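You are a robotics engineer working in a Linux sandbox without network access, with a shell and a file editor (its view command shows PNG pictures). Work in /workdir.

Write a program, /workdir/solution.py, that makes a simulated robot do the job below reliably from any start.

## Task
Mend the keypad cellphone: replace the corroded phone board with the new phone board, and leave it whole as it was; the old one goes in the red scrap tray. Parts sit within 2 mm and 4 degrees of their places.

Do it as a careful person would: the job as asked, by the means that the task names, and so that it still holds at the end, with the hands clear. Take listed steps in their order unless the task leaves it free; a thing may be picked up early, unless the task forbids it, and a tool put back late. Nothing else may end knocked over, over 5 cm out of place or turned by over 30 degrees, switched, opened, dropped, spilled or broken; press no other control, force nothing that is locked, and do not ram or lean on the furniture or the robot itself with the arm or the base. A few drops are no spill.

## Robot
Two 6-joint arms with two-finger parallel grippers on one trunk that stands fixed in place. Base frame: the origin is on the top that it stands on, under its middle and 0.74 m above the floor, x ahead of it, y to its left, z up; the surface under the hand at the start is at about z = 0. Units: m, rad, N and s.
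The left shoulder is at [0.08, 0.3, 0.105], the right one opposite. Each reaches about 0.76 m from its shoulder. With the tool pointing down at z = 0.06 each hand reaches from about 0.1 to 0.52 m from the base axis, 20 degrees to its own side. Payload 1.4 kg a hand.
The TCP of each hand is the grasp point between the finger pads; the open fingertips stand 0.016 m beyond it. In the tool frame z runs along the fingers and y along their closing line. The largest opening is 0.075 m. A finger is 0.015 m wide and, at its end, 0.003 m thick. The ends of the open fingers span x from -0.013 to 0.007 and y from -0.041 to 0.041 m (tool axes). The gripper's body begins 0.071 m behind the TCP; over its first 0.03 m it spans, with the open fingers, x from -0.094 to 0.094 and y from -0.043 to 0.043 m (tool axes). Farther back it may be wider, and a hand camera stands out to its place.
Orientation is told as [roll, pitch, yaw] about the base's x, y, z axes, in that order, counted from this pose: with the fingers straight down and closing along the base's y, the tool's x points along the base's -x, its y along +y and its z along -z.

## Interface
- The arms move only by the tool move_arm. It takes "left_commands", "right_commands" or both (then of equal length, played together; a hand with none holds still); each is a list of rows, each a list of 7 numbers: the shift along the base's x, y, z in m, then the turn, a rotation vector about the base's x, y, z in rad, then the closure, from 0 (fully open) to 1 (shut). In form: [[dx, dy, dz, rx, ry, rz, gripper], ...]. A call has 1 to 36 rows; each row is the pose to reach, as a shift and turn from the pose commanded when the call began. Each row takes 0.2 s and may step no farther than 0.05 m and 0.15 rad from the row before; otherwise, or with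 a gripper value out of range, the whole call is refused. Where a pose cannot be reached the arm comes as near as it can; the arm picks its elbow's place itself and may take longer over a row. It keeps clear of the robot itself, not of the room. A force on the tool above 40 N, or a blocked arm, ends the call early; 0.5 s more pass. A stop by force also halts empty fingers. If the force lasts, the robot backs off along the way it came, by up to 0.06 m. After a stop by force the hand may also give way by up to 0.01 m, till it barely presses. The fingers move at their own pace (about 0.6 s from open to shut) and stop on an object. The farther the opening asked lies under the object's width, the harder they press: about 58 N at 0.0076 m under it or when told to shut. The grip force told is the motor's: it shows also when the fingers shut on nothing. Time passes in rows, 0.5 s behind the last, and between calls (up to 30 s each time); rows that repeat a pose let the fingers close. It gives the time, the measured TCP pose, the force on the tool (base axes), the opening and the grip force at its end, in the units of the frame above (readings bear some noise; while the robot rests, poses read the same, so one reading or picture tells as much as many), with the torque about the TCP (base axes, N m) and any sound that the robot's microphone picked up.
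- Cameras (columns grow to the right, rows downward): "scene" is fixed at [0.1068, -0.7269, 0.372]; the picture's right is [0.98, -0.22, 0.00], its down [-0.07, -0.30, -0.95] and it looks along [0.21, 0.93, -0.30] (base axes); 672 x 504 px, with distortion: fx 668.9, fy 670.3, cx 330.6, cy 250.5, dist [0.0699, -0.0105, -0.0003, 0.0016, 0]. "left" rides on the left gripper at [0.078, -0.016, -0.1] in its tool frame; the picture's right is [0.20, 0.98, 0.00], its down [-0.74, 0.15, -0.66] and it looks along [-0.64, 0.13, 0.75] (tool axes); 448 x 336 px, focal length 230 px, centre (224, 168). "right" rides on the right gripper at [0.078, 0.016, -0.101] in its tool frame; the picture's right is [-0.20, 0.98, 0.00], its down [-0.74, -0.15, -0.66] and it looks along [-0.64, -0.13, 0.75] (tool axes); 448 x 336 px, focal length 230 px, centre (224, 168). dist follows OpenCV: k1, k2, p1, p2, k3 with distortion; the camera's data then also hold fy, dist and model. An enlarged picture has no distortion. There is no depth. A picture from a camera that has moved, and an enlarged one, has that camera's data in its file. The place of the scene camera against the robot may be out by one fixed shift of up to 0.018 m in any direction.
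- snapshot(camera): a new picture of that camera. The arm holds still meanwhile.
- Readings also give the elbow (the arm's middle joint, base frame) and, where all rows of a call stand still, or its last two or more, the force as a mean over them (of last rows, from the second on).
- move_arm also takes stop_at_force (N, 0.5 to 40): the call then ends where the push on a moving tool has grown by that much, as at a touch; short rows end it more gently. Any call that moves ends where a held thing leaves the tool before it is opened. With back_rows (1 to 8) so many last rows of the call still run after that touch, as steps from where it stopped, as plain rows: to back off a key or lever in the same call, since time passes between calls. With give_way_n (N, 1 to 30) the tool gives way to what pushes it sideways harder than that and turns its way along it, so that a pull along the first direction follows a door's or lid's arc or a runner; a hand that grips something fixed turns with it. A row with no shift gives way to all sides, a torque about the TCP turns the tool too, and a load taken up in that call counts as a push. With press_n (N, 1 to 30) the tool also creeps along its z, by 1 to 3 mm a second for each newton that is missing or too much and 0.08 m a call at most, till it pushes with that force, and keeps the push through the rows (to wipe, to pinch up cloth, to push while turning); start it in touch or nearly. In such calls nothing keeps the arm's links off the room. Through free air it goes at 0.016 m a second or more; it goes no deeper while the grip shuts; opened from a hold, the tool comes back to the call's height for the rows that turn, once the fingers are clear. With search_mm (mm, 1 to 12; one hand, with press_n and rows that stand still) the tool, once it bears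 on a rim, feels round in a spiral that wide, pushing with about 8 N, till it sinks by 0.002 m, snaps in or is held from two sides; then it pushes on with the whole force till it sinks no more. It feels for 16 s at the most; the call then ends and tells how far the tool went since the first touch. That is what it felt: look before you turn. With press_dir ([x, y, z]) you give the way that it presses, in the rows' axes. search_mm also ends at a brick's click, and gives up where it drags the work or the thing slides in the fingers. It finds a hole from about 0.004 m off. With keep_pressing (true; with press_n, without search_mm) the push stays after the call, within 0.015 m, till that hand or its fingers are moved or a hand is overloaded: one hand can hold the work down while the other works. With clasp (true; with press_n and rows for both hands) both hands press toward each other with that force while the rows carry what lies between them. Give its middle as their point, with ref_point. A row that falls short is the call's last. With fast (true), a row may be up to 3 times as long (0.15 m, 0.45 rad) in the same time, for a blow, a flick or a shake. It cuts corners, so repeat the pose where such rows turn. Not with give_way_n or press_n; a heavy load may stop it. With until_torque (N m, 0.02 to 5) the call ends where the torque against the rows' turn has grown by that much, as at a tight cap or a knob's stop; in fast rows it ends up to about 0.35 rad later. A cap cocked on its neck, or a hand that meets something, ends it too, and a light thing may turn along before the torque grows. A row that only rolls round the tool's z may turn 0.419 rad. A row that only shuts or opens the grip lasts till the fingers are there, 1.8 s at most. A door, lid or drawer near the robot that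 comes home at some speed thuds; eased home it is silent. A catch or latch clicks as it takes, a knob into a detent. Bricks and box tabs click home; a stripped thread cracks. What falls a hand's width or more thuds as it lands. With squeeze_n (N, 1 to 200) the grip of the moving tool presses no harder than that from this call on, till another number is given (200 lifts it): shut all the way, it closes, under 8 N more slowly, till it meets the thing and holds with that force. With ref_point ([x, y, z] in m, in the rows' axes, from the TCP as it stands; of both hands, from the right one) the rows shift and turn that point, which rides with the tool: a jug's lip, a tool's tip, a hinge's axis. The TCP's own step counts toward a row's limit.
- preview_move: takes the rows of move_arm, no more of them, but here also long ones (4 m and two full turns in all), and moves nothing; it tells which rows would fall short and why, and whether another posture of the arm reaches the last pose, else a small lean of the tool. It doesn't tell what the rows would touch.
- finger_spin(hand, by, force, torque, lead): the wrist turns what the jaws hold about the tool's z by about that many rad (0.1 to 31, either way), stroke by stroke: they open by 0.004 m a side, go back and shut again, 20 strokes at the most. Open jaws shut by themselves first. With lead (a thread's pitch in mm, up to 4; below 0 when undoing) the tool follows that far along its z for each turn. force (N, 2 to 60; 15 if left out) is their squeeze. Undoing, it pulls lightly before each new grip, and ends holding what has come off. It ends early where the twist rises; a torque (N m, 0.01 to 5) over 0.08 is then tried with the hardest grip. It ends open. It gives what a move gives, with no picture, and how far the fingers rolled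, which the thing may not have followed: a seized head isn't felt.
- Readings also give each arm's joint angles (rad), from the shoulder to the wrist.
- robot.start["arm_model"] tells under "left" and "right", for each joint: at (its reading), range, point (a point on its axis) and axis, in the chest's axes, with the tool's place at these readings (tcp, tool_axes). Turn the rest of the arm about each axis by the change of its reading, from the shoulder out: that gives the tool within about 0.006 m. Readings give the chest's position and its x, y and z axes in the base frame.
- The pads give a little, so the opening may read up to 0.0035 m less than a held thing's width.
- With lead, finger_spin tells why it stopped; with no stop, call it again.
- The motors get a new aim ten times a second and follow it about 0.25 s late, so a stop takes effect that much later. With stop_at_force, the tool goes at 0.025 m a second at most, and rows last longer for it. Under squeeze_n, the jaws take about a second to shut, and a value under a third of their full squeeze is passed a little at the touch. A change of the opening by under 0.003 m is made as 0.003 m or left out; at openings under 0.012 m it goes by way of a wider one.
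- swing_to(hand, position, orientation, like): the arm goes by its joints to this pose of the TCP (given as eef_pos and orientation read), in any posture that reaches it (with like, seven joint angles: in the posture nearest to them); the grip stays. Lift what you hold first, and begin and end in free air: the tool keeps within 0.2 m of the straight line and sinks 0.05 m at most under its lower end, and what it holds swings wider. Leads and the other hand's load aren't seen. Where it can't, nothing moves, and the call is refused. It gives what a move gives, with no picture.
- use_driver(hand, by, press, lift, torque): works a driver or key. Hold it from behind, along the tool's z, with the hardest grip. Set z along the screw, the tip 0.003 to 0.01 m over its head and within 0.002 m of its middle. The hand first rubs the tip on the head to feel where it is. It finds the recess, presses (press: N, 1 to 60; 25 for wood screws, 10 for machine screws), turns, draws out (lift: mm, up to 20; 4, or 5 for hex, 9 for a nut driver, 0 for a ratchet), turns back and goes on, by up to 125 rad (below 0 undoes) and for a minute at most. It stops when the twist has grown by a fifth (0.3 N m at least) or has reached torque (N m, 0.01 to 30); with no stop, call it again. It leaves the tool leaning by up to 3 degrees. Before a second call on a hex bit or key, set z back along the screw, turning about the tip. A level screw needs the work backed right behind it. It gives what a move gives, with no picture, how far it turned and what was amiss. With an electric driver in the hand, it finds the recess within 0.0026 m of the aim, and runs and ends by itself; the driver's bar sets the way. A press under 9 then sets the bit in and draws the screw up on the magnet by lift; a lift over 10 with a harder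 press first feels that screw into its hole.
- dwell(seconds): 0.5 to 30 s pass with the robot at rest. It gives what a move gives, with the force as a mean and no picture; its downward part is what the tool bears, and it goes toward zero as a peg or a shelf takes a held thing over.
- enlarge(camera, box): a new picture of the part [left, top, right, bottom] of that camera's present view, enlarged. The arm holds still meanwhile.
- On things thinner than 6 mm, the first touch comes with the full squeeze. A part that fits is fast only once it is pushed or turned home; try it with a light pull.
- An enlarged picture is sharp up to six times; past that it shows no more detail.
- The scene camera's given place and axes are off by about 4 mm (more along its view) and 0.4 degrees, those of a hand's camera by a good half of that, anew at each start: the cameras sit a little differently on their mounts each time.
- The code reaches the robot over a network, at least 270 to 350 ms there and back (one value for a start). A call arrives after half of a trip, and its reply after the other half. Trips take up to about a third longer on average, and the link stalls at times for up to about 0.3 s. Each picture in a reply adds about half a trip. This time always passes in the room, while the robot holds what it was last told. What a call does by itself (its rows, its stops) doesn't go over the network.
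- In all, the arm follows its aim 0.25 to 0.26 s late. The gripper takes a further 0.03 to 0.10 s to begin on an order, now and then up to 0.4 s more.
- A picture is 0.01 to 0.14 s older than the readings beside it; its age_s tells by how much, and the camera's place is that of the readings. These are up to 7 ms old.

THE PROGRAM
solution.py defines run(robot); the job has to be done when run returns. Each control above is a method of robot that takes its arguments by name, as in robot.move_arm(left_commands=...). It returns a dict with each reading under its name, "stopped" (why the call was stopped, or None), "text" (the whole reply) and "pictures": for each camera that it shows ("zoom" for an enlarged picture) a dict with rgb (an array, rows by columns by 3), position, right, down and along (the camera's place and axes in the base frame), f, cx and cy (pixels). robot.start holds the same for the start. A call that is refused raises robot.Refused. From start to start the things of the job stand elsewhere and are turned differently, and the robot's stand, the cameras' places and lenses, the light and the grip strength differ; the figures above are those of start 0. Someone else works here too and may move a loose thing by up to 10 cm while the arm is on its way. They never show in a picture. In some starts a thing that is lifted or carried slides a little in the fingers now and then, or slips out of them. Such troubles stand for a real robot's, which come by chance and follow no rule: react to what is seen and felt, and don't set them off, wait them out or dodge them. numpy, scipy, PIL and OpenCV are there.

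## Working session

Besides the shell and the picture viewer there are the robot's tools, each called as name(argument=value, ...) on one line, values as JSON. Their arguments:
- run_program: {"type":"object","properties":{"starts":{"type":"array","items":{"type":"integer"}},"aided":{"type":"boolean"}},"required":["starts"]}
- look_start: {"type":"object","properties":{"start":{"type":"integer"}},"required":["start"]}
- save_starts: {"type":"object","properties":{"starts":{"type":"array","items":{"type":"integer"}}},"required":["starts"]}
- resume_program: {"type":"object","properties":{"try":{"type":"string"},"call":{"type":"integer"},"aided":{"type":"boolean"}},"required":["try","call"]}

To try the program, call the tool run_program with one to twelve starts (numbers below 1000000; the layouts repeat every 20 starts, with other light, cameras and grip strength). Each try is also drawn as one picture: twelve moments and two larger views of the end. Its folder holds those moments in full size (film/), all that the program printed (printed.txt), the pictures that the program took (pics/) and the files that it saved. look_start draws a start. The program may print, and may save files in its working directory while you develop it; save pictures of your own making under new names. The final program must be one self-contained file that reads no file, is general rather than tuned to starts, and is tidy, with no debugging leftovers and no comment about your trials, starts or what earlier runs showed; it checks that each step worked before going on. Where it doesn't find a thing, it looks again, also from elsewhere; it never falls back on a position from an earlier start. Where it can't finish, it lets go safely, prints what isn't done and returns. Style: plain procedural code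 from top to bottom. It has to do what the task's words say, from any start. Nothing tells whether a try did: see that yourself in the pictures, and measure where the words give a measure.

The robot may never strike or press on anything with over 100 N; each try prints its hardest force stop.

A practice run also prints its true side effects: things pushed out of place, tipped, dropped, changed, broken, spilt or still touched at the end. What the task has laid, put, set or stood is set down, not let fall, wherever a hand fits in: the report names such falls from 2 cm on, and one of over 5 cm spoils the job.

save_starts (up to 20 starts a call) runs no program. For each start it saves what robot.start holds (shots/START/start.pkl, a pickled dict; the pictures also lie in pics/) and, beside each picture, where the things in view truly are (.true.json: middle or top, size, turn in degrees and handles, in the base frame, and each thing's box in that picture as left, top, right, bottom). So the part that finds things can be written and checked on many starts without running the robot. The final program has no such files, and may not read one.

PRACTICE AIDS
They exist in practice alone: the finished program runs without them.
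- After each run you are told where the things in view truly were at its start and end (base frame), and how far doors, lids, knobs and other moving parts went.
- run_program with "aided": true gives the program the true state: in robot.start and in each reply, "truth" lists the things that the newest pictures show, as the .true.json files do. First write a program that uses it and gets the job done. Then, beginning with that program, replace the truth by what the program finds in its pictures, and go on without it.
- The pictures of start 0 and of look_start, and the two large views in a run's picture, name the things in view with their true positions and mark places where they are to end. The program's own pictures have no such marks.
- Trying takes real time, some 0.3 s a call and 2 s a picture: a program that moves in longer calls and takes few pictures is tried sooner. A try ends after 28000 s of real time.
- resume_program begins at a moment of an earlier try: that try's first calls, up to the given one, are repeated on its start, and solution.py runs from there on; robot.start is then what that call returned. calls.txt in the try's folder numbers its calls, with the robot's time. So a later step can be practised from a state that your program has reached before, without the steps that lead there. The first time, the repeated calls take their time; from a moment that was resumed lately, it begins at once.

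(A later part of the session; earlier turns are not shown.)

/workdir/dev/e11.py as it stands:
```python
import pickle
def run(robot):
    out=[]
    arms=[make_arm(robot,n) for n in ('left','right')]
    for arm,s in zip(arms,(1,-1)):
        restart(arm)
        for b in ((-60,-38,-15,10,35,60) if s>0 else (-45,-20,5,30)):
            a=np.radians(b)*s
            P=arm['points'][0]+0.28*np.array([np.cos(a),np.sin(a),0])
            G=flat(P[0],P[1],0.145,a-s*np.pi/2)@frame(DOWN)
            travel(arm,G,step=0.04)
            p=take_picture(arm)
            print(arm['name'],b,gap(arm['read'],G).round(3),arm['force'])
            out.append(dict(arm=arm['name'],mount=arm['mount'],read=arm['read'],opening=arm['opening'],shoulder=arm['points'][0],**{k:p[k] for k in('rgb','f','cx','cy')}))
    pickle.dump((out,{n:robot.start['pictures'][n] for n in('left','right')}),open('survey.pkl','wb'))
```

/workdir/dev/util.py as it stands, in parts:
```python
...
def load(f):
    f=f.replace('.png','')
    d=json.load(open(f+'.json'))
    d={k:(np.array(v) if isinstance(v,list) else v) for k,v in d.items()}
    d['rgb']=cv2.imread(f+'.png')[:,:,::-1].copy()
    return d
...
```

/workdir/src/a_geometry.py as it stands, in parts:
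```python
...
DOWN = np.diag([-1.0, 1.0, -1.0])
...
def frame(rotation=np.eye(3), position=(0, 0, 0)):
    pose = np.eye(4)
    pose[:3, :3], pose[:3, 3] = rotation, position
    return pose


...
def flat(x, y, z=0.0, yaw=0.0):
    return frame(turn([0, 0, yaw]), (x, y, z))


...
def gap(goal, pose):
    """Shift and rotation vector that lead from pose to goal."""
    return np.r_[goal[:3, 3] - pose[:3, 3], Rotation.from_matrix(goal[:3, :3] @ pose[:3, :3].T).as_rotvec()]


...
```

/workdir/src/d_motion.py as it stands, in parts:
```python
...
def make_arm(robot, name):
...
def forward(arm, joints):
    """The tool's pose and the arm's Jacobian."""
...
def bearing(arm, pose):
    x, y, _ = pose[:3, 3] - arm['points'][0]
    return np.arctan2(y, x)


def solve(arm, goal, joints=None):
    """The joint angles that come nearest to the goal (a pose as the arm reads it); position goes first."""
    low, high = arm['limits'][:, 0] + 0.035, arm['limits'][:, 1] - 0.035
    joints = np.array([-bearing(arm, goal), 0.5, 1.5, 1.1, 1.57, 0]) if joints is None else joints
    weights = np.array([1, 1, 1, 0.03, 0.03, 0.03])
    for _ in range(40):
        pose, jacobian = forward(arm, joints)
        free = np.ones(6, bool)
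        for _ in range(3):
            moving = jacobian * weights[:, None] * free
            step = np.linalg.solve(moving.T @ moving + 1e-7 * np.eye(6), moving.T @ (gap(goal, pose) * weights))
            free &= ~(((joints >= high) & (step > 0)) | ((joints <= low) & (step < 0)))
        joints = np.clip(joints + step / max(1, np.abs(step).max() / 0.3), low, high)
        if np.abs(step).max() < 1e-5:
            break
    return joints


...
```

run_program(starts=[0,1,2,3,4,5,6,7,8,9], aided=true)

```text
start 0: the program ran to its end; ended at 43 s after 24 calls; force stops 0; side effects: none; picture: runs/015_start0/film.png
truly, at the start (base frame, m): new phone board middle [0.285, 0.206, 0.007], turned 59.0 degrees; blue back cover middle [0.375, 0.03, 0.028], turned -90.0 degrees; scrap top [0.264, -0.092, 0.004], turned -95.0 degrees; red scrap tray middle [0.264, -0.092, 0.013], turned -95.0 degrees; leaflet middle [0.612, 0.045, 0.133], turned -87.0 degrees
truly, at the end (base frame, m): new phone board middle [0.285, 0.206, 0.007], turned 59.0 degrees; blue back cover middle [0.375, 0.03, 0.028], turned -90.0 degrees; scrap top [0.264, -0.092, 0.004], turned -95.0 degrees; red scrap tray middle [0.264, -0.092, 0.013], turned -95.0 degrees
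left -60 [ 0.001  0.    -0.002  0.004  0.004  0.006] [-0.8  2.4 -2.1]
left -38 [ 0.     0.003 -0.004  0.011  0.008 -0.005] [-2.1  1.5 -2. ]
left -15 [ 0.002  0.002 -0.002  0.008  0.006  0.002] [-2.9  2.  -2. ]
left 10 [ 0.     0.002 -0.003  0.004  0.009 -0.015] [-2.3 -0.1 -2.2]
left 35 [-0.002 -0.001 -0.003  0.003  0.013 -0.001] [-3.1 -1.9 -2.7]
left 60 [-0.001 -0.002 -0.003 -0.009  0.012 -0.011] [-2.2 -2.  -3.1]
right -45 [-0.    -0.    -0.002 -0.004  0.003 -0.006] [1.9 1.9 0.9]
right -20 [ 0.002 -0.002 -0.001 -0.004  0.004 -0.003] [-0.9 -1.1 -1.6]
right 5 [-0.    -0.001 -0.002 -0.004  0.009 -0.001] [-0.6 -0.4  0. ]
right 30 [-0.001  0.001 -0.001 -0.002  0.008  0.003] [-2.   0.5 -2.6]

start 1: the program ran to its end; ended at 41 s after 24 calls; force stops 0; side effects: none; picture: runs/015_start1/film.png
truly, at the start (base frame, m): new phone board middle [0.245, 0.451, 0.007], turned 40.0 degrees; blue back cover middle [0.375, 0.23, 0.028], turned -90.0 degrees; scrap top [0.324, 0.042, 0.004], turned -101.0 degrees; leaflet middle [0.607, 0.268, 0.133], turned -93.0 degrees; red scrap tray middle [0.324, 0.042, 0.013], turned -101.0 degrees
truly, at the end (base frame, m): new phone board middle [0.245, 0.451, 0.007], turned 40.0 degrees; blue back cover middle [0.375, 0.23, 0.028], turned -90.0 degrees
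left -60 [-0.    -0.    -0.003  0.006  0.004  0.008] [-0.3  1.8 -2.7]
left -38 [ 0.001 -0.    -0.    -0.005 -0.002  0.004] [-3.   1.  -0.6]
left -15 [ 0.002  0.002 -0.002  0.003  0.002  0.007] [-1.   1.6 -0.4]
left 10 [-0.001  0.002 -0.002  0.005  0.008  0.003] [-2.7  0.3 -2. ]
left 35 [-0.001  0.    -0.002  0.001  0.01   0.005] [-2.8 -2.3 -3.2]
left 60 [-0.     0.001 -0.003 -0.006  0.012  0.007] [-0.9 -1.4 -2. ]
right -45 [ 0.     0.001 -0.    -0.001  0.002 -0.01 ] [1.5 2.1 1.2]
right -20 [-0.003 -0.001 -0.005 -0.011  0.015 -0.003] [-2.1 -0.9 -2.3]
right 5 [-0.001 -0.001 -0.002 -0.006  0.009 -0.   ] [-3.6  0.4 -2.5]
right 30 [-0.004 -0.001 -0.001 -0.002  0.009 -0.001] [-4.4  0.5 -3.2]

start 2: the program ran to its end; ended at 43 s after 24 calls; force stops 0; side effects: none; picture: runs/015_start2/film.png
truly, at the start (base frame, m): new phone board middle [0.318, 0.179, 0.007], turned -8.0 degrees; blue back cover middle [0.375, -0.02, 0.028], turned -90.0 degrees; scrap top [0.388, -0.221, 0.004], turned -99.0 degrees; red scrap tray middle [0.388, -0.221, 0.013], turned -99.0 degrees; leaflet middle [0.608, -0.164, 0.133], turned -93.0 degrees
truly, at the end (base frame, m): new phone board middle [0.318, 0.179, 0.007], turned -8.0 degrees; blue back cover middle [0.375, -0.02, 0.028], turned -90.0 degrees; scrap top [0.388, -0.221, 0.004], turned -99.0 degrees; red scrap tray middle [0.388, -0.221, 0.013], turned -99.0 degrees; leaflet middle [0.608, -0.164, 0.133], turned -93.0 degrees
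left -60 [-0.001 -0.    -0.002  0.009  0.009  0.005] [-0.1  0.8 -1.3]
left -38 [-0.002  0.002 -0.001  0.005  0.004  0.006] [-1.8  2.4 -1.7]
left -15 [-0.     0.003 -0.004  0.013  0.013  0.005] [-1.3  0.4 -2. ]
left 10 [-0.001  0.002 -0.004  0.006  0.017  0.   ] [ 0.3 -0.4  0.9]
left 35 [-0.002 -0.    -0.002  0.002  0.012  0.006] [-4.3 -3.3 -3.4]
left 60 [-0.004  0.001 -0.002 -0.003  0.011  0.004] [-2.5 -2.6 -3.4]
right -45 [ 0.002 -0.001 -0.001  0.     0.002 -0.01 ] [2.1 1.9 0.8]
right -20 [-0.002  0.    -0.002 -0.003  0.006  0.011] [-2.5 -0.4 -2.5]
right 5 [ 0.    -0.001  0.    -0.004 -0.002  0.003] [-4.2  0.9 -3. ]
right 30 [-0.002 -0.002 -0.003 -0.004  0.013  0.016] [-2.4  0.5 -2. ]

start 3: the program ran to its end; ended at 52 s after 26 calls; force stops 0; side effects: none; picture: runs/015_start3/film.png
truly, at the start (base frame, m): new phone board middle [0.352, 0.289, 0.007], turned -114.0 degrees; blue back cover middle [0.375, 0.08, 0.028], turned -90.0 degrees; red scrap tray middle [0.254, -0.14, 0.013], turned -95.0 degrees; leaflet middle [0.585, 0.026, 0.133], turned -87.0 degrees
truly, at the end (base frame, m): new phone board middle [0.352, 0.289, 0.007], turned -114.0 degrees; blue back cover middle [0.375, 0.08, 0.028], turned -90.0 degrees; red scrap tray middle [0.254, -0.14, 0.013], turned -95.0 degrees
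left -60 [ 0.    -0.    -0.002 -0.    -0.003  0.007] [-0.5  3.4 -2. ]
left -38 [-0.     0.002 -0.003  0.006  0.     0.004] [-2.9  3.4 -3.4]
left -15 [-0.     0.    -0.002  0.006  0.    -0.001] [-3.   0.  -2.1]
left 10 [-0.     0.001 -0.001  0.002  0.006  0.001] [-3.8  0.6 -3.5]
left 35 [-0.001  0.001 -0.002  0.004  0.011 -0.004] [-2.5 -0.8 -1.6]
left 60 [-0.001 -0.001 -0.003 -0.008  0.01  -0.007] [-0.7 -2.  -1.8]
right -45 [-0.002 -0.004 -0.003  1.482 -0.586  0.883] [ 3.2 -2.2 -1.3]
right -20 [-0.002 -0.001 -0.    -0.001  0.009 -0.01 ] [3.8 0.8 2.3]
right 5 [-0.002 -0.    -0.003 -0.005  0.017  0.001] [-1.2  0.5 -1.4]
right 30 [-0.003  0.001 -0.003 -0.001  0.013 -0.002] [-3.3  1.2 -2.8]

start 4: the program ran to its end; ended at 41 s after 24 calls; force stops 0; side effects: none; picture: runs/015_start4/film.png
truly, at the start (base frame, m): new phone board middle [0.458, 0.208, 0.007], turned -72.0 degrees; blue back cover middle [0.375, 0.08, 0.028], turned -90.0 degrees; scrap top [0.281, -0.175, 0.004], turned -65.0 degrees; red scrap tray middle [0.281, -0.175, 0.013], turned -65.0 degrees; leaflet middle [0.624, 0.06, 0.133], turned -90.0 degrees
truly, at the end (base frame, m): new phone board middle [0.458, 0.208, 0.007], turned -72.0 degrees; blue back cover middle [0.375, 0.08, 0.028], turned -90.0 degrees; scrap top [0.281, -0.175, 0.004], turned -65.0 degrees; red scrap tray middle [0.281, -0.175, 0.013], turned -65.0 degrees
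left -60 [ 0.001  0.    -0.002 -0.004  0.002  0.012] [-0.8  1.7 -1. ]
left -38 [ 0.002  0.001 -0.001 -0.    -0.001  0.008] [-1.8  2.3 -3.1]
left -15 [ 0.001  0.002 -0.     0.003 -0.     0.004] [-3.2  1.2 -2.3]
left 10 [-0.     0.001 -0.002  0.01   0.009 -0.001] [-2.1 -0.4 -2.4]
left 35 [-0.002  0.001 -0.002  0.001  0.01   0.002] [-2.  -1.6 -2.5]
left 60 [-0.001  0.    -0.003 -0.005  0.012  0.   ] [-0.4 -0.1 -0.7]
right -45 [-0.001 -0.    -0.001  0.     0.008 -0.011] [1.8 2.9 1.1]
right -20 [-0.003 -0.001 -0.003 -0.008  0.008 -0.004] [-2.4 -1.6 -2.4]
right 5 [-0.004 -0.002 -0.004 -0.01   0.019 -0.006] [-4.3 -0.2 -3.1]
right 30 [-0.001 -0.002 -0.002 -0.004  0.01  -0.005] [-1.3  2.1 -2.9]

start 5: the program ran to its end; ended at 41 s after 24 calls; force stops 0; side effects: none; picture: runs/015_start5/film.png
truly, at the start (base frame, m): new phone board middle [0.219, 0.069, 0.007], turned -112.0 degrees; blue back cover middle [0.375, 0.08, 0.028], turned -90.0 degrees; scrap top [0.344, -0.132, 0.004], turned -67.0 degrees; red scrap tray middle [0.344, -0.132, 0.013], turned -67.0 degrees; leaflet middle [0.58, 0.052, 0.133], turned -86.0 degrees
truly, at the end (base frame, m): new phone board middle [0.219, 0.069, 0.007], turned -112.0 degrees; blue back cover middle [0.375, 0.08, 0.028], turned -90.0 degrees; red scrap tray middle [0.344, -0.132, 0.013], turned -67.0 degrees
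left -60 [-0.001  0.    -0.003  0.009  0.005  0.005] [-0.5  0.6 -1.1]
left -38 [-0.001 -0.    -0.003  0.009  0.006 -0.004] [-3.1  2.4 -3. ]
left -15 [ 0.001  0.001 -0.001  0.011  0.002 -0.002] [-1.5  0.3 -1.8]
left 10 [-0.001  0.001 -0.002  0.007  0.01  -0.001] [-1.9  0.5 -2.2]
left 35 [ 0.001  0.001 -0.001  0.     0.007 -0.001] [-0.7  0.3 -1.5]
left 60 [-0.003 -0.002 -0.002 -0.004  0.018 -0.002] [-1.8 -3.5 -3.2]
right -45 [-0.     0.    -0.001  0.001  0.007 -0.012] [0.6 1.7 0.5]
right -20 [-0.001 -0.001 -0.003 -0.007  0.008 -0.001] [-1.2 -1.3 -1.1]
right 5 [-0.001 -0.001 -0.003 -0.008  0.01  -0.002] [-3.6  0.2 -2.7]
right 30 [-0.001 -0.001 -0.003 -0.004  0.014  0.   ] [-1.4  1.  -2.4]

start 6: the program ran to its end; ended at 51 s after 26 calls; force stops 0; side effects: none; picture: runs/015_start6/film.png
truly, at the start (base frame, m): new phone board middle [0.338, 0.173, 0.007], turned -110.0 degrees; blue back cover middle [0.375, -0.02, 0.028], turned -90.0 degrees; scrap top [0.315, -0.221, 0.004], turned -93.0 degrees; red scrap tray middle [0.315, -0.221, 0.013], turned -93.0 degrees; leaflet middle [0.589, -0.021, 0.133], turned -81.0 degrees
truly, at the end (base frame, m): new phone board middle [0.338, 0.173, 0.007], turned -110.0 degrees; blue back cover middle [0.375, -0.02, 0.028], turned -90.0 degrees; scrap top [0.315, -0.221, 0.004], turned -93.0 degrees; red scrap tray middle [0.315, -0.221, 0.013], turned -93.0 degrees
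left -60 [ 0.     0.002 -0.003  0.008  0.008  0.013] [-0.4  3.  -2.5]
left -38 [-0.001 -0.    -0.003  0.008  0.01  -0.002] [-2.5  1.9 -2.9]
left -15 [-0.001  0.    -0.002  0.006  0.006  0.003] [-3.1  1.3 -2.8]
left 10 [ 0.     0.001 -0.002  0.007  0.009  0.002] [-0.6 -0.1 -2.2]
left 35 [-0.001 -0.    -0.003 -0.001  0.014  0.   ] [-2.1 -1.5 -3.3]
left 60 [-0.     0.    -0.004 -0.01   0.015  0.004] [-1.2 -3.  -2.4]
right -45 [-1.000e-03 -5.000e-03 -5.000e-03  1.489e+00 -5.700e-01  8.730e-01] [ 2.2 -2.9 -1.6]
right -20 [-0.001 -0.     0.     0.001  0.007 -0.007] [4.6 1.7 3.3]
right 5 [-0.002  0.    -0.004 -0.001  0.015  0.004] [-2.8  0.8 -2.6]
right 30 [-0.    -0.001 -0.002  0.001  0.01  -0.006] [-1.   0.2 -1.9]

start 7: the program ran to its end; ended at 43 s after 24 calls; force stops 0; side effects: none; picture: runs/015_start7/film.png
truly, at the start (base frame, m): new phone board middle [0.164, 0.22, 0.007], turned 3.0 degrees; blue back cover middle [0.325, 0.18, 0.028], turned -90.0 degrees; red scrap tray middle [0.363, -0.11, 0.013], turned -70.0 degrees; leaflet middle [0.572, 0.105, 0.133], turned -90.0 degrees
truly, at the end (base frame, m): new phone board middle [0.164, 0.22, 0.007], turned 3.0 degrees; blue back cover middle [0.325, 0.18, 0.028], turned -90.0 degrees; red scrap tray middle [0.363, -0.11, 0.013], turned -70.0 degrees
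left -60 [-0.001  0.    -0.002  0.004  0.005  0.01 ] [-1.1  3.  -2.8]
left -38 [-0.002  0.002 -0.003  0.007  0.003  0.007] [-2.7  3.2 -2.2]
left -15 [-0.002  0.002 -0.003  0.012  0.005 -0.001] [-6.3  1.9 -4.4]
left 10 [-0.002  0.    -0.003  0.005  0.01  -0.001] [-2.5 -0.5 -2.6]
left 35 [-0.002  0.001 -0.003  0.002  0.014  0.005] [-2.5 -0.8 -3.4]
left 60 [-0.002  0.    -0.002 -0.004  0.008 -0.001] [-1.5 -2.3 -3.6]
right -45 [ 0.001 -0.     0.     0.005 -0.001 -0.007] [ 1.2  1.  -0.3]
right -20 [-0.001 -0.002 -0.003 -0.008  0.008 -0.001] [-4.5 -2.5 -3.5]
right 5 [-0.    -0.002 -0.003 -0.008  0.009 -0.004] [-3.4 -0.8 -2.8]
right 30 [-0.002 -0.    -0.003  0.001  0.012 -0.   ] [-2.7  1.3 -1.9]

start 8: the program ran to its end; ended at 53 s after 26 calls; force stops 0; side effects: none; picture: runs/015_start8/film.png
truly, at the start (base frame, m): new phone board middle [0.385, 0.203, 0.007], turned -13.0 degrees; blue back cover middle [0.325, 0.08, 0.028], turned -90.0 degrees; scrap top [0.334, -0.162, 0.004], turned -115.0 degrees; red scrap tray middle [0.334, -0.162, 0.013], turned -115.0 degrees; leaflet middle [0.562, 0.086, 0.133], turned -90.0 degrees
truly, at the end (base frame, m): new phone board middle [0.385, 0.203, 0.007], turned -13.0 degrees; blue back cover middle [0.325, 0.08, 0.028], turned -90.0 degrees; red scrap tray middle [0.334, -0.162, 0.013], turned -115.0 degrees
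left -60 [-0.001 -0.    -0.002  0.003  0.001  0.009] [-1.3  0.5 -0.4]
left -38 [ 0.     0.002  0.001  0.    -0.002  0.005] [-1.4  1.8 -1.5]
left -15 [-0.001  0.002 -0.002  0.01   0.008  0.002] [-4.8  1.8 -2. ]
left 10 [ 0.001 -0.001 -0.002 -0.     0.009  0.002] [ 0.2 -0.1  0.2]
left 35 [-0.002  0.001 -0.001  0.002  0.009  0.004] [-1.7 -1.3 -1.2]
left 60 [-0.001 -0.001 -0.003 -0.007  0.009 -0.003] [-0.6 -1.5 -1.1]
right -45 [-0.    -0.005 -0.005  1.483 -0.585  0.876] [ 3.8 -1.5 -2.8]
right -20 [-0.001 -0.    -0.     0.     0.008 -0.015] [3.2 1.5 2.9]
right 5 [-0.     0.    -0.002 -0.004  0.007 -0.   ] [-1.9  0.8 -0.6]
right 30 [ 0.002 -0.001 -0.002 -0.001  0.01   0.005] [-2.1  1.9 -2.1]

start 9: the program ran to its end; ended at 40 s after 24 calls; force stops 0; side effects: none; picture: runs/015_start9/film.png
truly, at the start (base frame, m): new phone board middle [0.151, 0.175, 0.007], turned -121.0 degrees; blue back cover middle [0.275, 0.08, 0.028], turned -90.0 degrees; scrap top [0.252, -0.135, 0.004], turned -110.0 degrees; red scrap tray middle [0.252, -0.135, 0.013], turned -110.0 degrees; leaflet middle [0.471, -0.026, 0.133], turned -88.0 degrees
truly, at the end (base frame, m): new phone board middle [0.151, 0.175, 0.007], turned -121.0 degrees; blue back cover middle [0.275, 0.08, 0.028], turned -90.0 degrees; scrap top [0.252, -0.135, 0.004], turned -110.0 degrees; red scrap tray middle [0.252, -0.135, 0.013], turned -110.0 degrees
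left -60 [-0.001 -0.    -0.003  0.01   0.008  0.01 ] [ 0.6  1.  -1.6]
left -38 [-0.001  0.003 -0.002  0.003  0.006  0.011] [-1.7  2.6 -3.8]
left -15 [ 0.     0.001 -0.002  0.005  0.003  0.001] [-3.4  0.9 -3.4]
left 10 [-0.001  0.002 -0.004  0.009  0.013  0.007] [-2.9 -0.1 -3.8]
left 35 [-0.     0.001 -0.001  0.005  0.011  0.006] [-2.8 -1.6 -2. ]
left 60 [-0.002  0.002 -0.002 -0.002  0.014  0.005] [-1.3 -1.2 -0.9]
right -45 [ 0.    -0.001 -0.003 -0.003  0.006 -0.007] [-1.5 -3.  -2.2]
right -20 [-0.    -0.002 -0.002 -0.004  0.007  0.001] [-2.2 -1.5 -2.3]
right 5 [ 0.001 -0.    -0.003 -0.005  0.008  0.001] [-1.8 -0.5 -1. ]
right 30 [-0.    -0.001 -0.002 -0.005  0.013  0.   ] [-2.1  2.3 -1.9]
```

```bash
cd /workdir/src; python - <<'E'
s=open('d_motion.py').read()
s=s.replace("""    joints = np.array([-bearing(arm, goal), 0.5, 1.5, 1.1, 1.57, 0]) if joints is None else joints
""","""    if joints is None:
        joints = np.array([-bearing(arm, goal), 0.4, 1.7, 1.04, 1.57, 0])
        pose, jacobian = forward(arm, joints)
        joints[5] = np.clip(gap(goal, pose)[3:] @ jacobian[3:, 5], low[5], high[5])
""")
open('d_motion.py','w').write(s)
s=open('../dev/e11.py').read()
s=s.replace("            print(arm['name'],b,gap(arm['read'],G).round(3),arm['force'])\n","            if np.abs(gap(arm['read'],G)).max()>.03: print(arm['name'],b,gap(arm['read'],G).round(3))\n")
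open('../dev/e11.py','w').write(s)
E
cat a_geometry.py b_things.py c_vision.py d_motion.py ../dev/e11.py > ../solution.py; python - <<'E'
import pickle,numpy as np,time
exec(open('/workdir/solution.py').read())
class R: pass
rs=np.random.RandomState(0); bad=0; t=time.time(); n=0
for s in (3,6):
    R.start=pickle.load(open(f'/workdir/shots/{s}/start.pkl','rb'))
    for nm in('left','right'):
        arm=make_arm(R,nm)
        for i in range(400):
            a=rs.uniform(-1.7,1.7); r=rs.uniform(.12,.47); z=rs.uniform(.015,.09); y=rs.uniform(-1.95,1.95)
            P=arm['points'][0]+r*np.array([np.cos(a),np.sin(a),0]); G=flat(P[0],P[1],z,a+y)@frame(DOWN)
            q=solve(arm,G); e=gap(G,forward(arm,q)[0]); n+=1
            if np.abs(e).max()>1e-3: bad+=1; print(nm,round(r,3),round(z,3),round(y,2),e.round(3)) if bad<12 else 0
print(bad,n,(time.time()-t)/n)
for r in np.arange(.08,.54,.04):
    out=[]
    for z in(.02,.07,.09,.12,.145):
        G=flat(arm['points'][0][0]+r,arm['points'][0][1],z)@frame(DOWN); out.append(round(np.abs(gap(G,forward(arm,solve(arm,G))[0])).max(),3))
    print(round(r,2),out)
E
```

```text
left 0.451 0.07 -0.04 [ 0.    -0.     0.     0.046  0.025  0.   ]
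left 0.456 0.049 0.35 [ 0.     0.     0.    -0.016  0.01  -0.001]
left 0.459 0.09 -0.19 [ 0.     0.     0.    -0.072  0.089  0.003]
left 0.448 0.089 -0.39 [ 0.     0.     0.    -0.068  0.028  0.003]
left 0.451 0.089 -0.48 [ 0.     0.     0.    -0.076  0.022  0.004]
left 0.458 0.069 -0.59 [ 0.     0.     0.    -0.049  0.003  0.003]
left 0.461 0.063 0.08 [ 0.    -0.     0.     0.049  0.048 -0.001]
left 0.458 0.061 0.2 [-0.    -0.     0.     0.054 -0.004 -0.001]
left 0.469 0.089 0.4 [ 0.     0.     0.    -0.058  0.122 -0.007]
left 0.444 0.065 -0.3 [ 0.     0.     0.    -0.011  0.012  0.001]
left 0.464 0.089 -1.49 [ 0.     0.     0.    -0.022 -0.002  0.002]
207 1600 0.0037368465960025787
0.08 [np.float64(0.0), np.float64(0.0), np.float64(0.0), np.float64(0.0), np.float64(0.165)]
0.12 [np.float64(0.0), np.float64(0.0), np.float64(0.0), np.float64(0.0), np.float64(0.0)]
0.16 [np.float64(0.0), np.float64(0.0), np.float64(0.0), np.float64(0.0), np.float64(0.0)]
0.2 [np.float64(0.0), np.float64(0.0), np.float64(0.0), np.float64(0.0), np.float64(0.0)]
0.24 [np.float64(0.0), np.float64(0.0), np.float64(0.0), np.float64(0.0), np.float64(0.0)]
0.28 [np.float64(0.0), np.float64(0.0), np.float64(0.0), np.float64(0.0), np.float64(0.0)]
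0.32 [np.float64(0.0), np.float64(0.0), np.float64(0.0), np.float64(0.0), np.float64(0.0)]
0.36 [np.float64(0.0), np.float64(0.0), np.float64(0.0), np.float64(0.0), np.float64(0.033)]
0.4 [np.float64(0.0), np.float64(0.0), np.float64(0.0), np.float64(0.04), np.float64(0.109)]
0.44 [np.float64(0.0), np.float64(0.02), np.float64(0.064), np.float64(0.135), np.float64(0.197)]
0.48 [np.float64(0.129), np.float64(0.142), np.float64(0.181), np.float64(0.246), np.float64(0.304)]
0.52 [np.float64(0.13), np.float64(0.219), np.float64(0.253), np.float64(0.305), np.float64(0.353)]
```

run_program(starts=[10,11,12,13,14,15,16,17,18,19], aided=true)

```text
start 10: the program ran to its end; ended at 42 s after 24 calls; force stops 0; side effects: none; picture: runs/016_start10/film.png
truly, at the start (base frame, m): new phone board middle [0.192, 0.173, 0.007], turned 102.0 degrees; blue back cover middle [0.375, -0.02, 0.028], turned -90.0 degrees; scrap top [0.444, -0.309, 0.004], turned -97.0 degrees; red scrap tray middle [0.444, -0.309, 0.013], turned -97.0 degrees; leaflet middle [0.56, 0.076, 0.133], turned -102.0 degrees
truly, at the end (base frame, m): new phone board middle [0.192, 0.173, 0.007], turned 102.0 degrees; blue back cover middle [0.375, -0.02, 0.028], turned -90.0 degrees; scrap top [0.444, -0.309, 0.004], turned -97.0 degrees; red scrap tray middle [0.444, -0.309, 0.013], turned -97.0 degrees

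start 11: the program ran to its end; ended at 53 s after 26 calls; force stops 0; side effects: none; picture: runs/016_start11/film.png
truly, at the start (base frame, m): new phone board middle [0.242, 0.236, 0.007], turned 6.0 degrees; blue back cover middle [0.375, 0.08, 0.028], turned -90.0 degrees; scrap top [0.292, -0.183, 0.004], turned -113.0 degrees; red scrap tray middle [0.292, -0.183, 0.013], turned -113.0 degrees; leaflet middle [0.592, 0.136, 0.133], turned -94.0 degrees
truly, at the end (base frame, m): new phone board middle [0.242, 0.236, 0.007], turned 6.0 degrees; blue back cover middle [0.375, 0.08, 0.028], turned -90.0 degrees; scrap top [0.292, -0.183, 0.004], turned -113.0 degrees; red scrap tray middle [0.292, -0.183, 0.013], turned -113.0 degrees
right -45 [-0.002 -0.004 -0.004  1.485 -0.57   0.873]

start 12: the program ran to its end; ended at 43 s after 24 calls; force stops 0; side effects: none; picture: runs/016_start12/film.png
truly, at the start (base frame, m): new phone board middle [0.177, 0.367, 0.007], turned -109.0 degrees; blue back cover middle [0.275, 0.13, 0.028], turned -90.0 degrees; red scrap tray middle [0.258, -0.156, 0.013], turned -68.0 degrees; leaflet middle [0.513, 0.053, 0.133], turned -89.0 degrees
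truly, at the end (base frame, m): new phone board middle [0.177, 0.367, 0.007], turned -109.0 degrees; blue back cover middle [0.275, 0.13, 0.028], turned -90.0 degrees; red scrap tray middle [0.258, -0.156, 0.013], turned -68.0 degrees

start 13: the program ran to its end; ended at 53 s after 26 calls; force stops 0; side effects: none; picture: runs/016_start13/film.png
truly, at the start (base frame, m): new phone board middle [0.238, 0.209, 0.007], turned 74.0 degrees; blue back cover middle [0.325, 0.13, 0.028], turned -90.0 degrees; leaflet middle [0.522, 0.084, 0.133], turned -89.0 degrees; red scrap tray middle [0.317, -0.068, 0.013], turned -101.0 degrees
truly, at the end (base frame, m): new phone board middle [0.238, 0.209, 0.007], turned 74.0 degrees; blue back cover middle [0.325, 0.13, 0.028], turned -90.0 degrees; scrap top [0.317, -0.068, 0.004], turned -101.0 degrees; red scrap tray middle [0.317, -0.068, 0.013], turned -101.0 degrees
right -45 [-0.002 -0.005 -0.005  1.485 -0.569  0.867]

start 14: the program ran to its end; ended at 40 s after 24 calls; force stops 0; side effects: none; picture: runs/016_start14/film.png
truly, at the start (base frame, m): new phone board middle [0.227, 0.139, 0.007], turned 25.0 degrees; blue back cover middle [0.375, 0.18, 0.028], turned -90.0 degrees; scrap top [0.435, -0.097, 0.004], turned -111.0 degrees; leaflet middle [0.596, 0.24, 0.133], turned -93.0 degrees; red scrap tray middle [0.435, -0.097, 0.013], turned -111.0 degrees
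truly, at the end (base frame, m): new phone board middle [0.227, 0.139, 0.007], turned 25.0 degrees; blue back cover middle [0.375, 0.18, 0.028], turned -90.0 degrees; scrap top [0.435, -0.097, 0.004], turned -111.0 degrees; red scrap tray middle [0.435, -0.097, 0.013], turned -111.0 degrees

start 15: the program ran to its end; ended at 51 s after 26 calls; force stops 0; side effects: none; picture: runs/016_start15/film.png
truly, at the start (base frame, m): new phone board middle [0.502, 0.358, 0.007], turned 25.0 degrees; blue back cover middle [0.375, 0.08, 0.028], turned -90.0 degrees; scrap top [0.362, -0.196, 0.004], turned -126.0 degrees; red scrap tray middle [0.362, -0.196, 0.013], turned -126.0 degrees; leaflet middle [0.582, -0.051, 0.133], turned -91.0 degrees
truly, at the end (base frame, m): new phone board middle [0.502, 0.358, 0.007], turned 25.0 degrees; blue back cover middle [0.375, 0.08, 0.028], turned -90.0 degrees; scrap top [0.362, -0.196, 0.004], turned -126.0 degrees; red scrap tray middle [0.362, -0.196, 0.013], turned -126.0 degrees
right -45 [-0.004 -0.005 -0.003  1.485 -0.58   0.881]

start 16: the program ran to its end; ended at 52 s after 26 calls; force stops 0; side effects: none; picture: runs/016_start16/film.png
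truly, at the start (base frame, m): new phone board middle [0.374, 0.34, 0.007], turned -58.0 degrees; blue back cover middle [0.375, 0.13, 0.028], turned -90.0 degrees; scrap top [0.328, -0.111, 0.004], turned -124.0 degrees; leaflet middle [0.582, 0.183, 0.133], turned -97.0 degrees; red scrap tray middle [0.328, -0.111, 0.013], turned -124.0 degrees
truly, at the end (base frame, m): new phone board middle [0.374, 0.34, 0.007], turned -58.0 degrees; blue back cover middle [0.375, 0.13, 0.028], turned -90.0 degrees; scrap top [0.328, -0.111, 0.004], turned -124.0 degrees; red scrap tray middle [0.328, -0.111, 0.013], turned -124.0 degrees
right -45 [-1.000e-03 -5.000e-03 -6.000e-03  1.479e+00 -5.880e-01  8.830e-01]

start 17: the program ran to its end; ended at 52 s after 26 calls; force stops 0; side effects: none; picture: runs/016_start17/film.png
truly, at the start (base frame, m): new phone board middle [0.278, 0.13, 0.007], turned -101.0 degrees; blue back cover middle [0.375, 0.13, 0.028], turned -90.0 degrees; scrap top [0.406, -0.123, 0.004], turned -110.0 degrees; leaflet middle [0.553, 0.216, 0.133], turned -98.0 degrees; red scrap tray middle [0.406, -0.123, 0.013], turned -110.0 degrees
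truly, at the end (base frame, m): new phone board middle [0.278, 0.13, 0.007], turned -101.0 degrees; blue back cover middle [0.375, 0.13, 0.028], turned -90.0 degrees; scrap top [0.406, -0.123, 0.004], turned -110.0 degrees; red scrap tray middle [0.406, -0.123, 0.013], turned -110.0 degrees
right -45 [-0.002 -0.005 -0.003  1.473 -0.615  0.922]

start 18: the program ran to its end; ended at 42 s after 24 calls; force stops 0; side effects: none; picture: runs/016_start18/film.png
truly, at the start (base frame, m): new phone board middle [0.304, 0.243, 0.007], turned 60.0 degrees; blue back cover middle [0.375, 0.08, 0.028], turned -90.0 degrees; scrap top [0.375, -0.116, 0.004], turned -96.0 degrees; red scrap tray middle [0.375, -0.116, 0.013], turned -96.0 degrees; leaflet middle [0.581, 0.064, 0.133], turned -87.0 degrees
truly, at the end (base frame, m): new phone board middle [0.304, 0.243, 0.007], turned 60.0 degrees; blue back cover middle [0.375, 0.08, 0.028], turned -90.0 degrees; scrap top [0.375, -0.116, 0.004], turned -96.0 degrees; red scrap tray middle [0.375, -0.116, 0.013], turned -96.0 degrees

start 19: the program ran to its end; ended at 43 s after 24 calls; force stops 0; side effects: none; picture: runs/016_start19/film.png
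truly, at the start (base frame, m): new phone board middle [0.28, 0.469, 0.007], turned -173.0 degrees; blue back cover middle [0.375, 0.18, 0.028], turned -90.0 degrees; scrap top [0.302, -0.098, 0.004], turned -57.0 degrees; leaflet middle [0.576, 0.218, 0.133], turned -85.0 degrees; red scrap tray middle [0.302, -0.098, 0.013], turned -57.0 degrees
truly, at the end (base frame, m): new phone board middle [0.28, 0.469, 0.007], turned -173.0 degrees; blue back cover middle [0.375, 0.18, 0.028], turned -90.0 degrees; red scrap tray middle [0.302, -0.098, 0.013], turned -57.0 degrees
```

```bash
cd /workdir; sed -n 14,22p runs/016_start11/calls.txt | cut -c1-400; python - <<'E'
import pickle,numpy as np
np.set_printoptions(precision=3,suppress=True,linewidth=200)
exec(open('/workdir/solution.py').read())
class R: pass
for s in (10,11):
    R.start=pickle.load(open(f'/workdir/shots/{s}/start.pkl','rb'))
    arm=make_arm(R,'right'); a=np.radians(45)
    P=arm['points'][0]+0.28*np.array([np.cos(a),np.sin(a),0]); G=flat(P[0],P[1],0.145,a+np.pi/2)@frame(DOWN)
    q=solve(arm,G); print(arm['joints'],q,gap(G,forward(arm,q)[0]))
    out,_=pickle.load(open(f'runs/016_start{s}/survey.pkl','rb')); print(solve(arm,out[6]['read'],q))
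E
```

```text
14 24.5 s snapshot
15 25.8 s swing_to
16 29.9 s move_arm
17 33.4 s move_arm
18 33.8 s snapshot
19 38.3 s move_arm
20 42.4 s move_arm
21 46.3 s move_arm
22 46.7 s snapshot
[0.012 0.446 1.292 1.418 1.55  0.017] [ 0.941  0.045  1.701  1.396  1.571 -1.415] [ 0.  0.  0. -0.  0.  0.]
[ 0.936  0.048  1.7    1.395  1.569 -1.41 ]
[0.009 0.443 1.289 1.414 1.552 0.016] [0.121 0.193 2.416 1.501 0.07  2.024] [ 0.     0.004  0.004 -1.486  0.589 -0.877]
[0.121 0.19  2.423 1.501 0.072 2.024]
```

View /workdir/runs/016_start11/film.png

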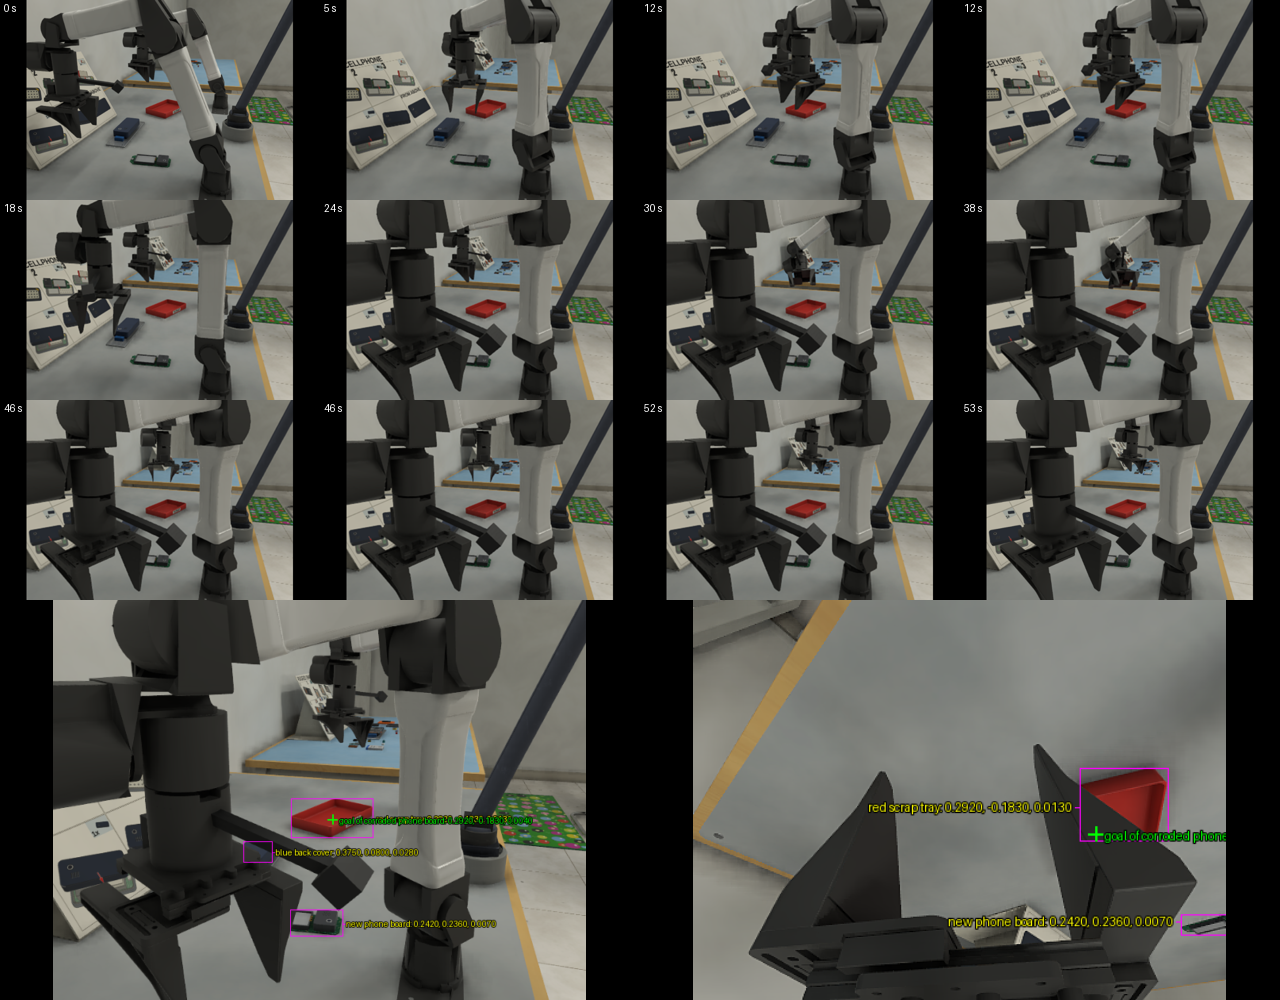

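```bash
cd /workdir/src; sed -i "s/joints = np.array(\[-bearing(arm, goal), 0.4, 1.7, 1.04, 1.57, 0\])/joints = np.array([bearing(arm, goal) * arm['axes'][0, 2], 0.4, 1.7, 1.04, 1.57, 0])/" d_motion.py
cat a_geometry.py b_things.py c_vision.py d_motion.py ../dev/e11.py > ../solution.py; cd ..; python - <<'E'
import pickle,numpy as np,time,glob
np.set_printoptions(precision=3,suppress=True,linewidth=200)
exec(open('/workdir/solution.py').read())
class R: pass
rs=np.random.RandomState(0); bad=0; n=0
for s in (3,11):
    R.start=pickle.load(open(f'/workdir/shots/{s}/start.pkl','rb'))
    for nm in('left','right'):
        arm=make_arm(R,nm); print(nm,arm['axes'].round(2).tolist(),arm['points'][-1],arm['tool'][:3,3])
        for i in range(500):
            q=np.array([rs.uniform(-1.9,1.9),rs.uniform(-.4,1.1),0,rs.uniform(.3,1.49),np.pi/2,rs.uniform(-2,2)]); q[2]=np.pi-q[1]-q[3]
            G=forward(arm,q)[0]
            if not(0<G[2,3]<.15) or q[2]>3: continue
            e=solve(arm,G)-q; n+=1
            if np.abs(e).max()>1e-3: bad+=1; print(nm,q,e) if bad<12 else 0
print(bad,n)
ims=[]
for f in ['015_start4','015_start7','015_start9','016_start11','016_start15','016_start19']:
    out,_=pickle.load(open(f'runs/{f}/survey.pkl','rb'))
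    ims.append(np.hstack([cv2.resize(out[k]['rgb'][:,:,::-1],(280,210),interpolation=cv2.INTER_AREA) for k in (0,1,2,3,4,7,8)]))
cv2.imwrite('pics/a.png',np.vstack(ims))
E
```

```text
left [[0.0, 0.0, -1.0], [0.01, 1.0, 0.0], [0.01, 1.0, 0.0], [0.01, 1.0, 0.0], [1.0, -0.01, 0.01], [-0.01, 0.02, 1.0]] [0.443 0.296 0.246] [0.4   0.293 0.115]
right [[0.0, 0.0, 1.0], [-0.01, 1.0, 0.0], [-0.01, 1.0, 0.0], [-0.01, 1.0, 0.0], [-1.0, -0.01, 0.01], [-0.01, 0.02, -1.0]] [ 0.445 -0.296  0.253] [ 0.4   -0.293  0.122]
left [[0.0, 0.0, -1.0], [0.01, 1.0, 0.0], [0.01, 1.0, 0.0], [0.01, 1.0, 0.0], [1.0, -0.01, 0.0], [-0.0, 0.02, 1.0]] [0.443 0.296 0.248] [0.399 0.293 0.117]
right [[0.0, 0.0, 1.0], [-0.01, 1.0, 0.0], [-0.01, 1.0, 0.0], [-0.01, 1.0, 0.0], [-1.0, -0.01, 0.01], [-0.01, 0.02, -1.0]] [ 0.444 -0.296  0.254] [ 0.4   -0.293  0.123]
0 835
```

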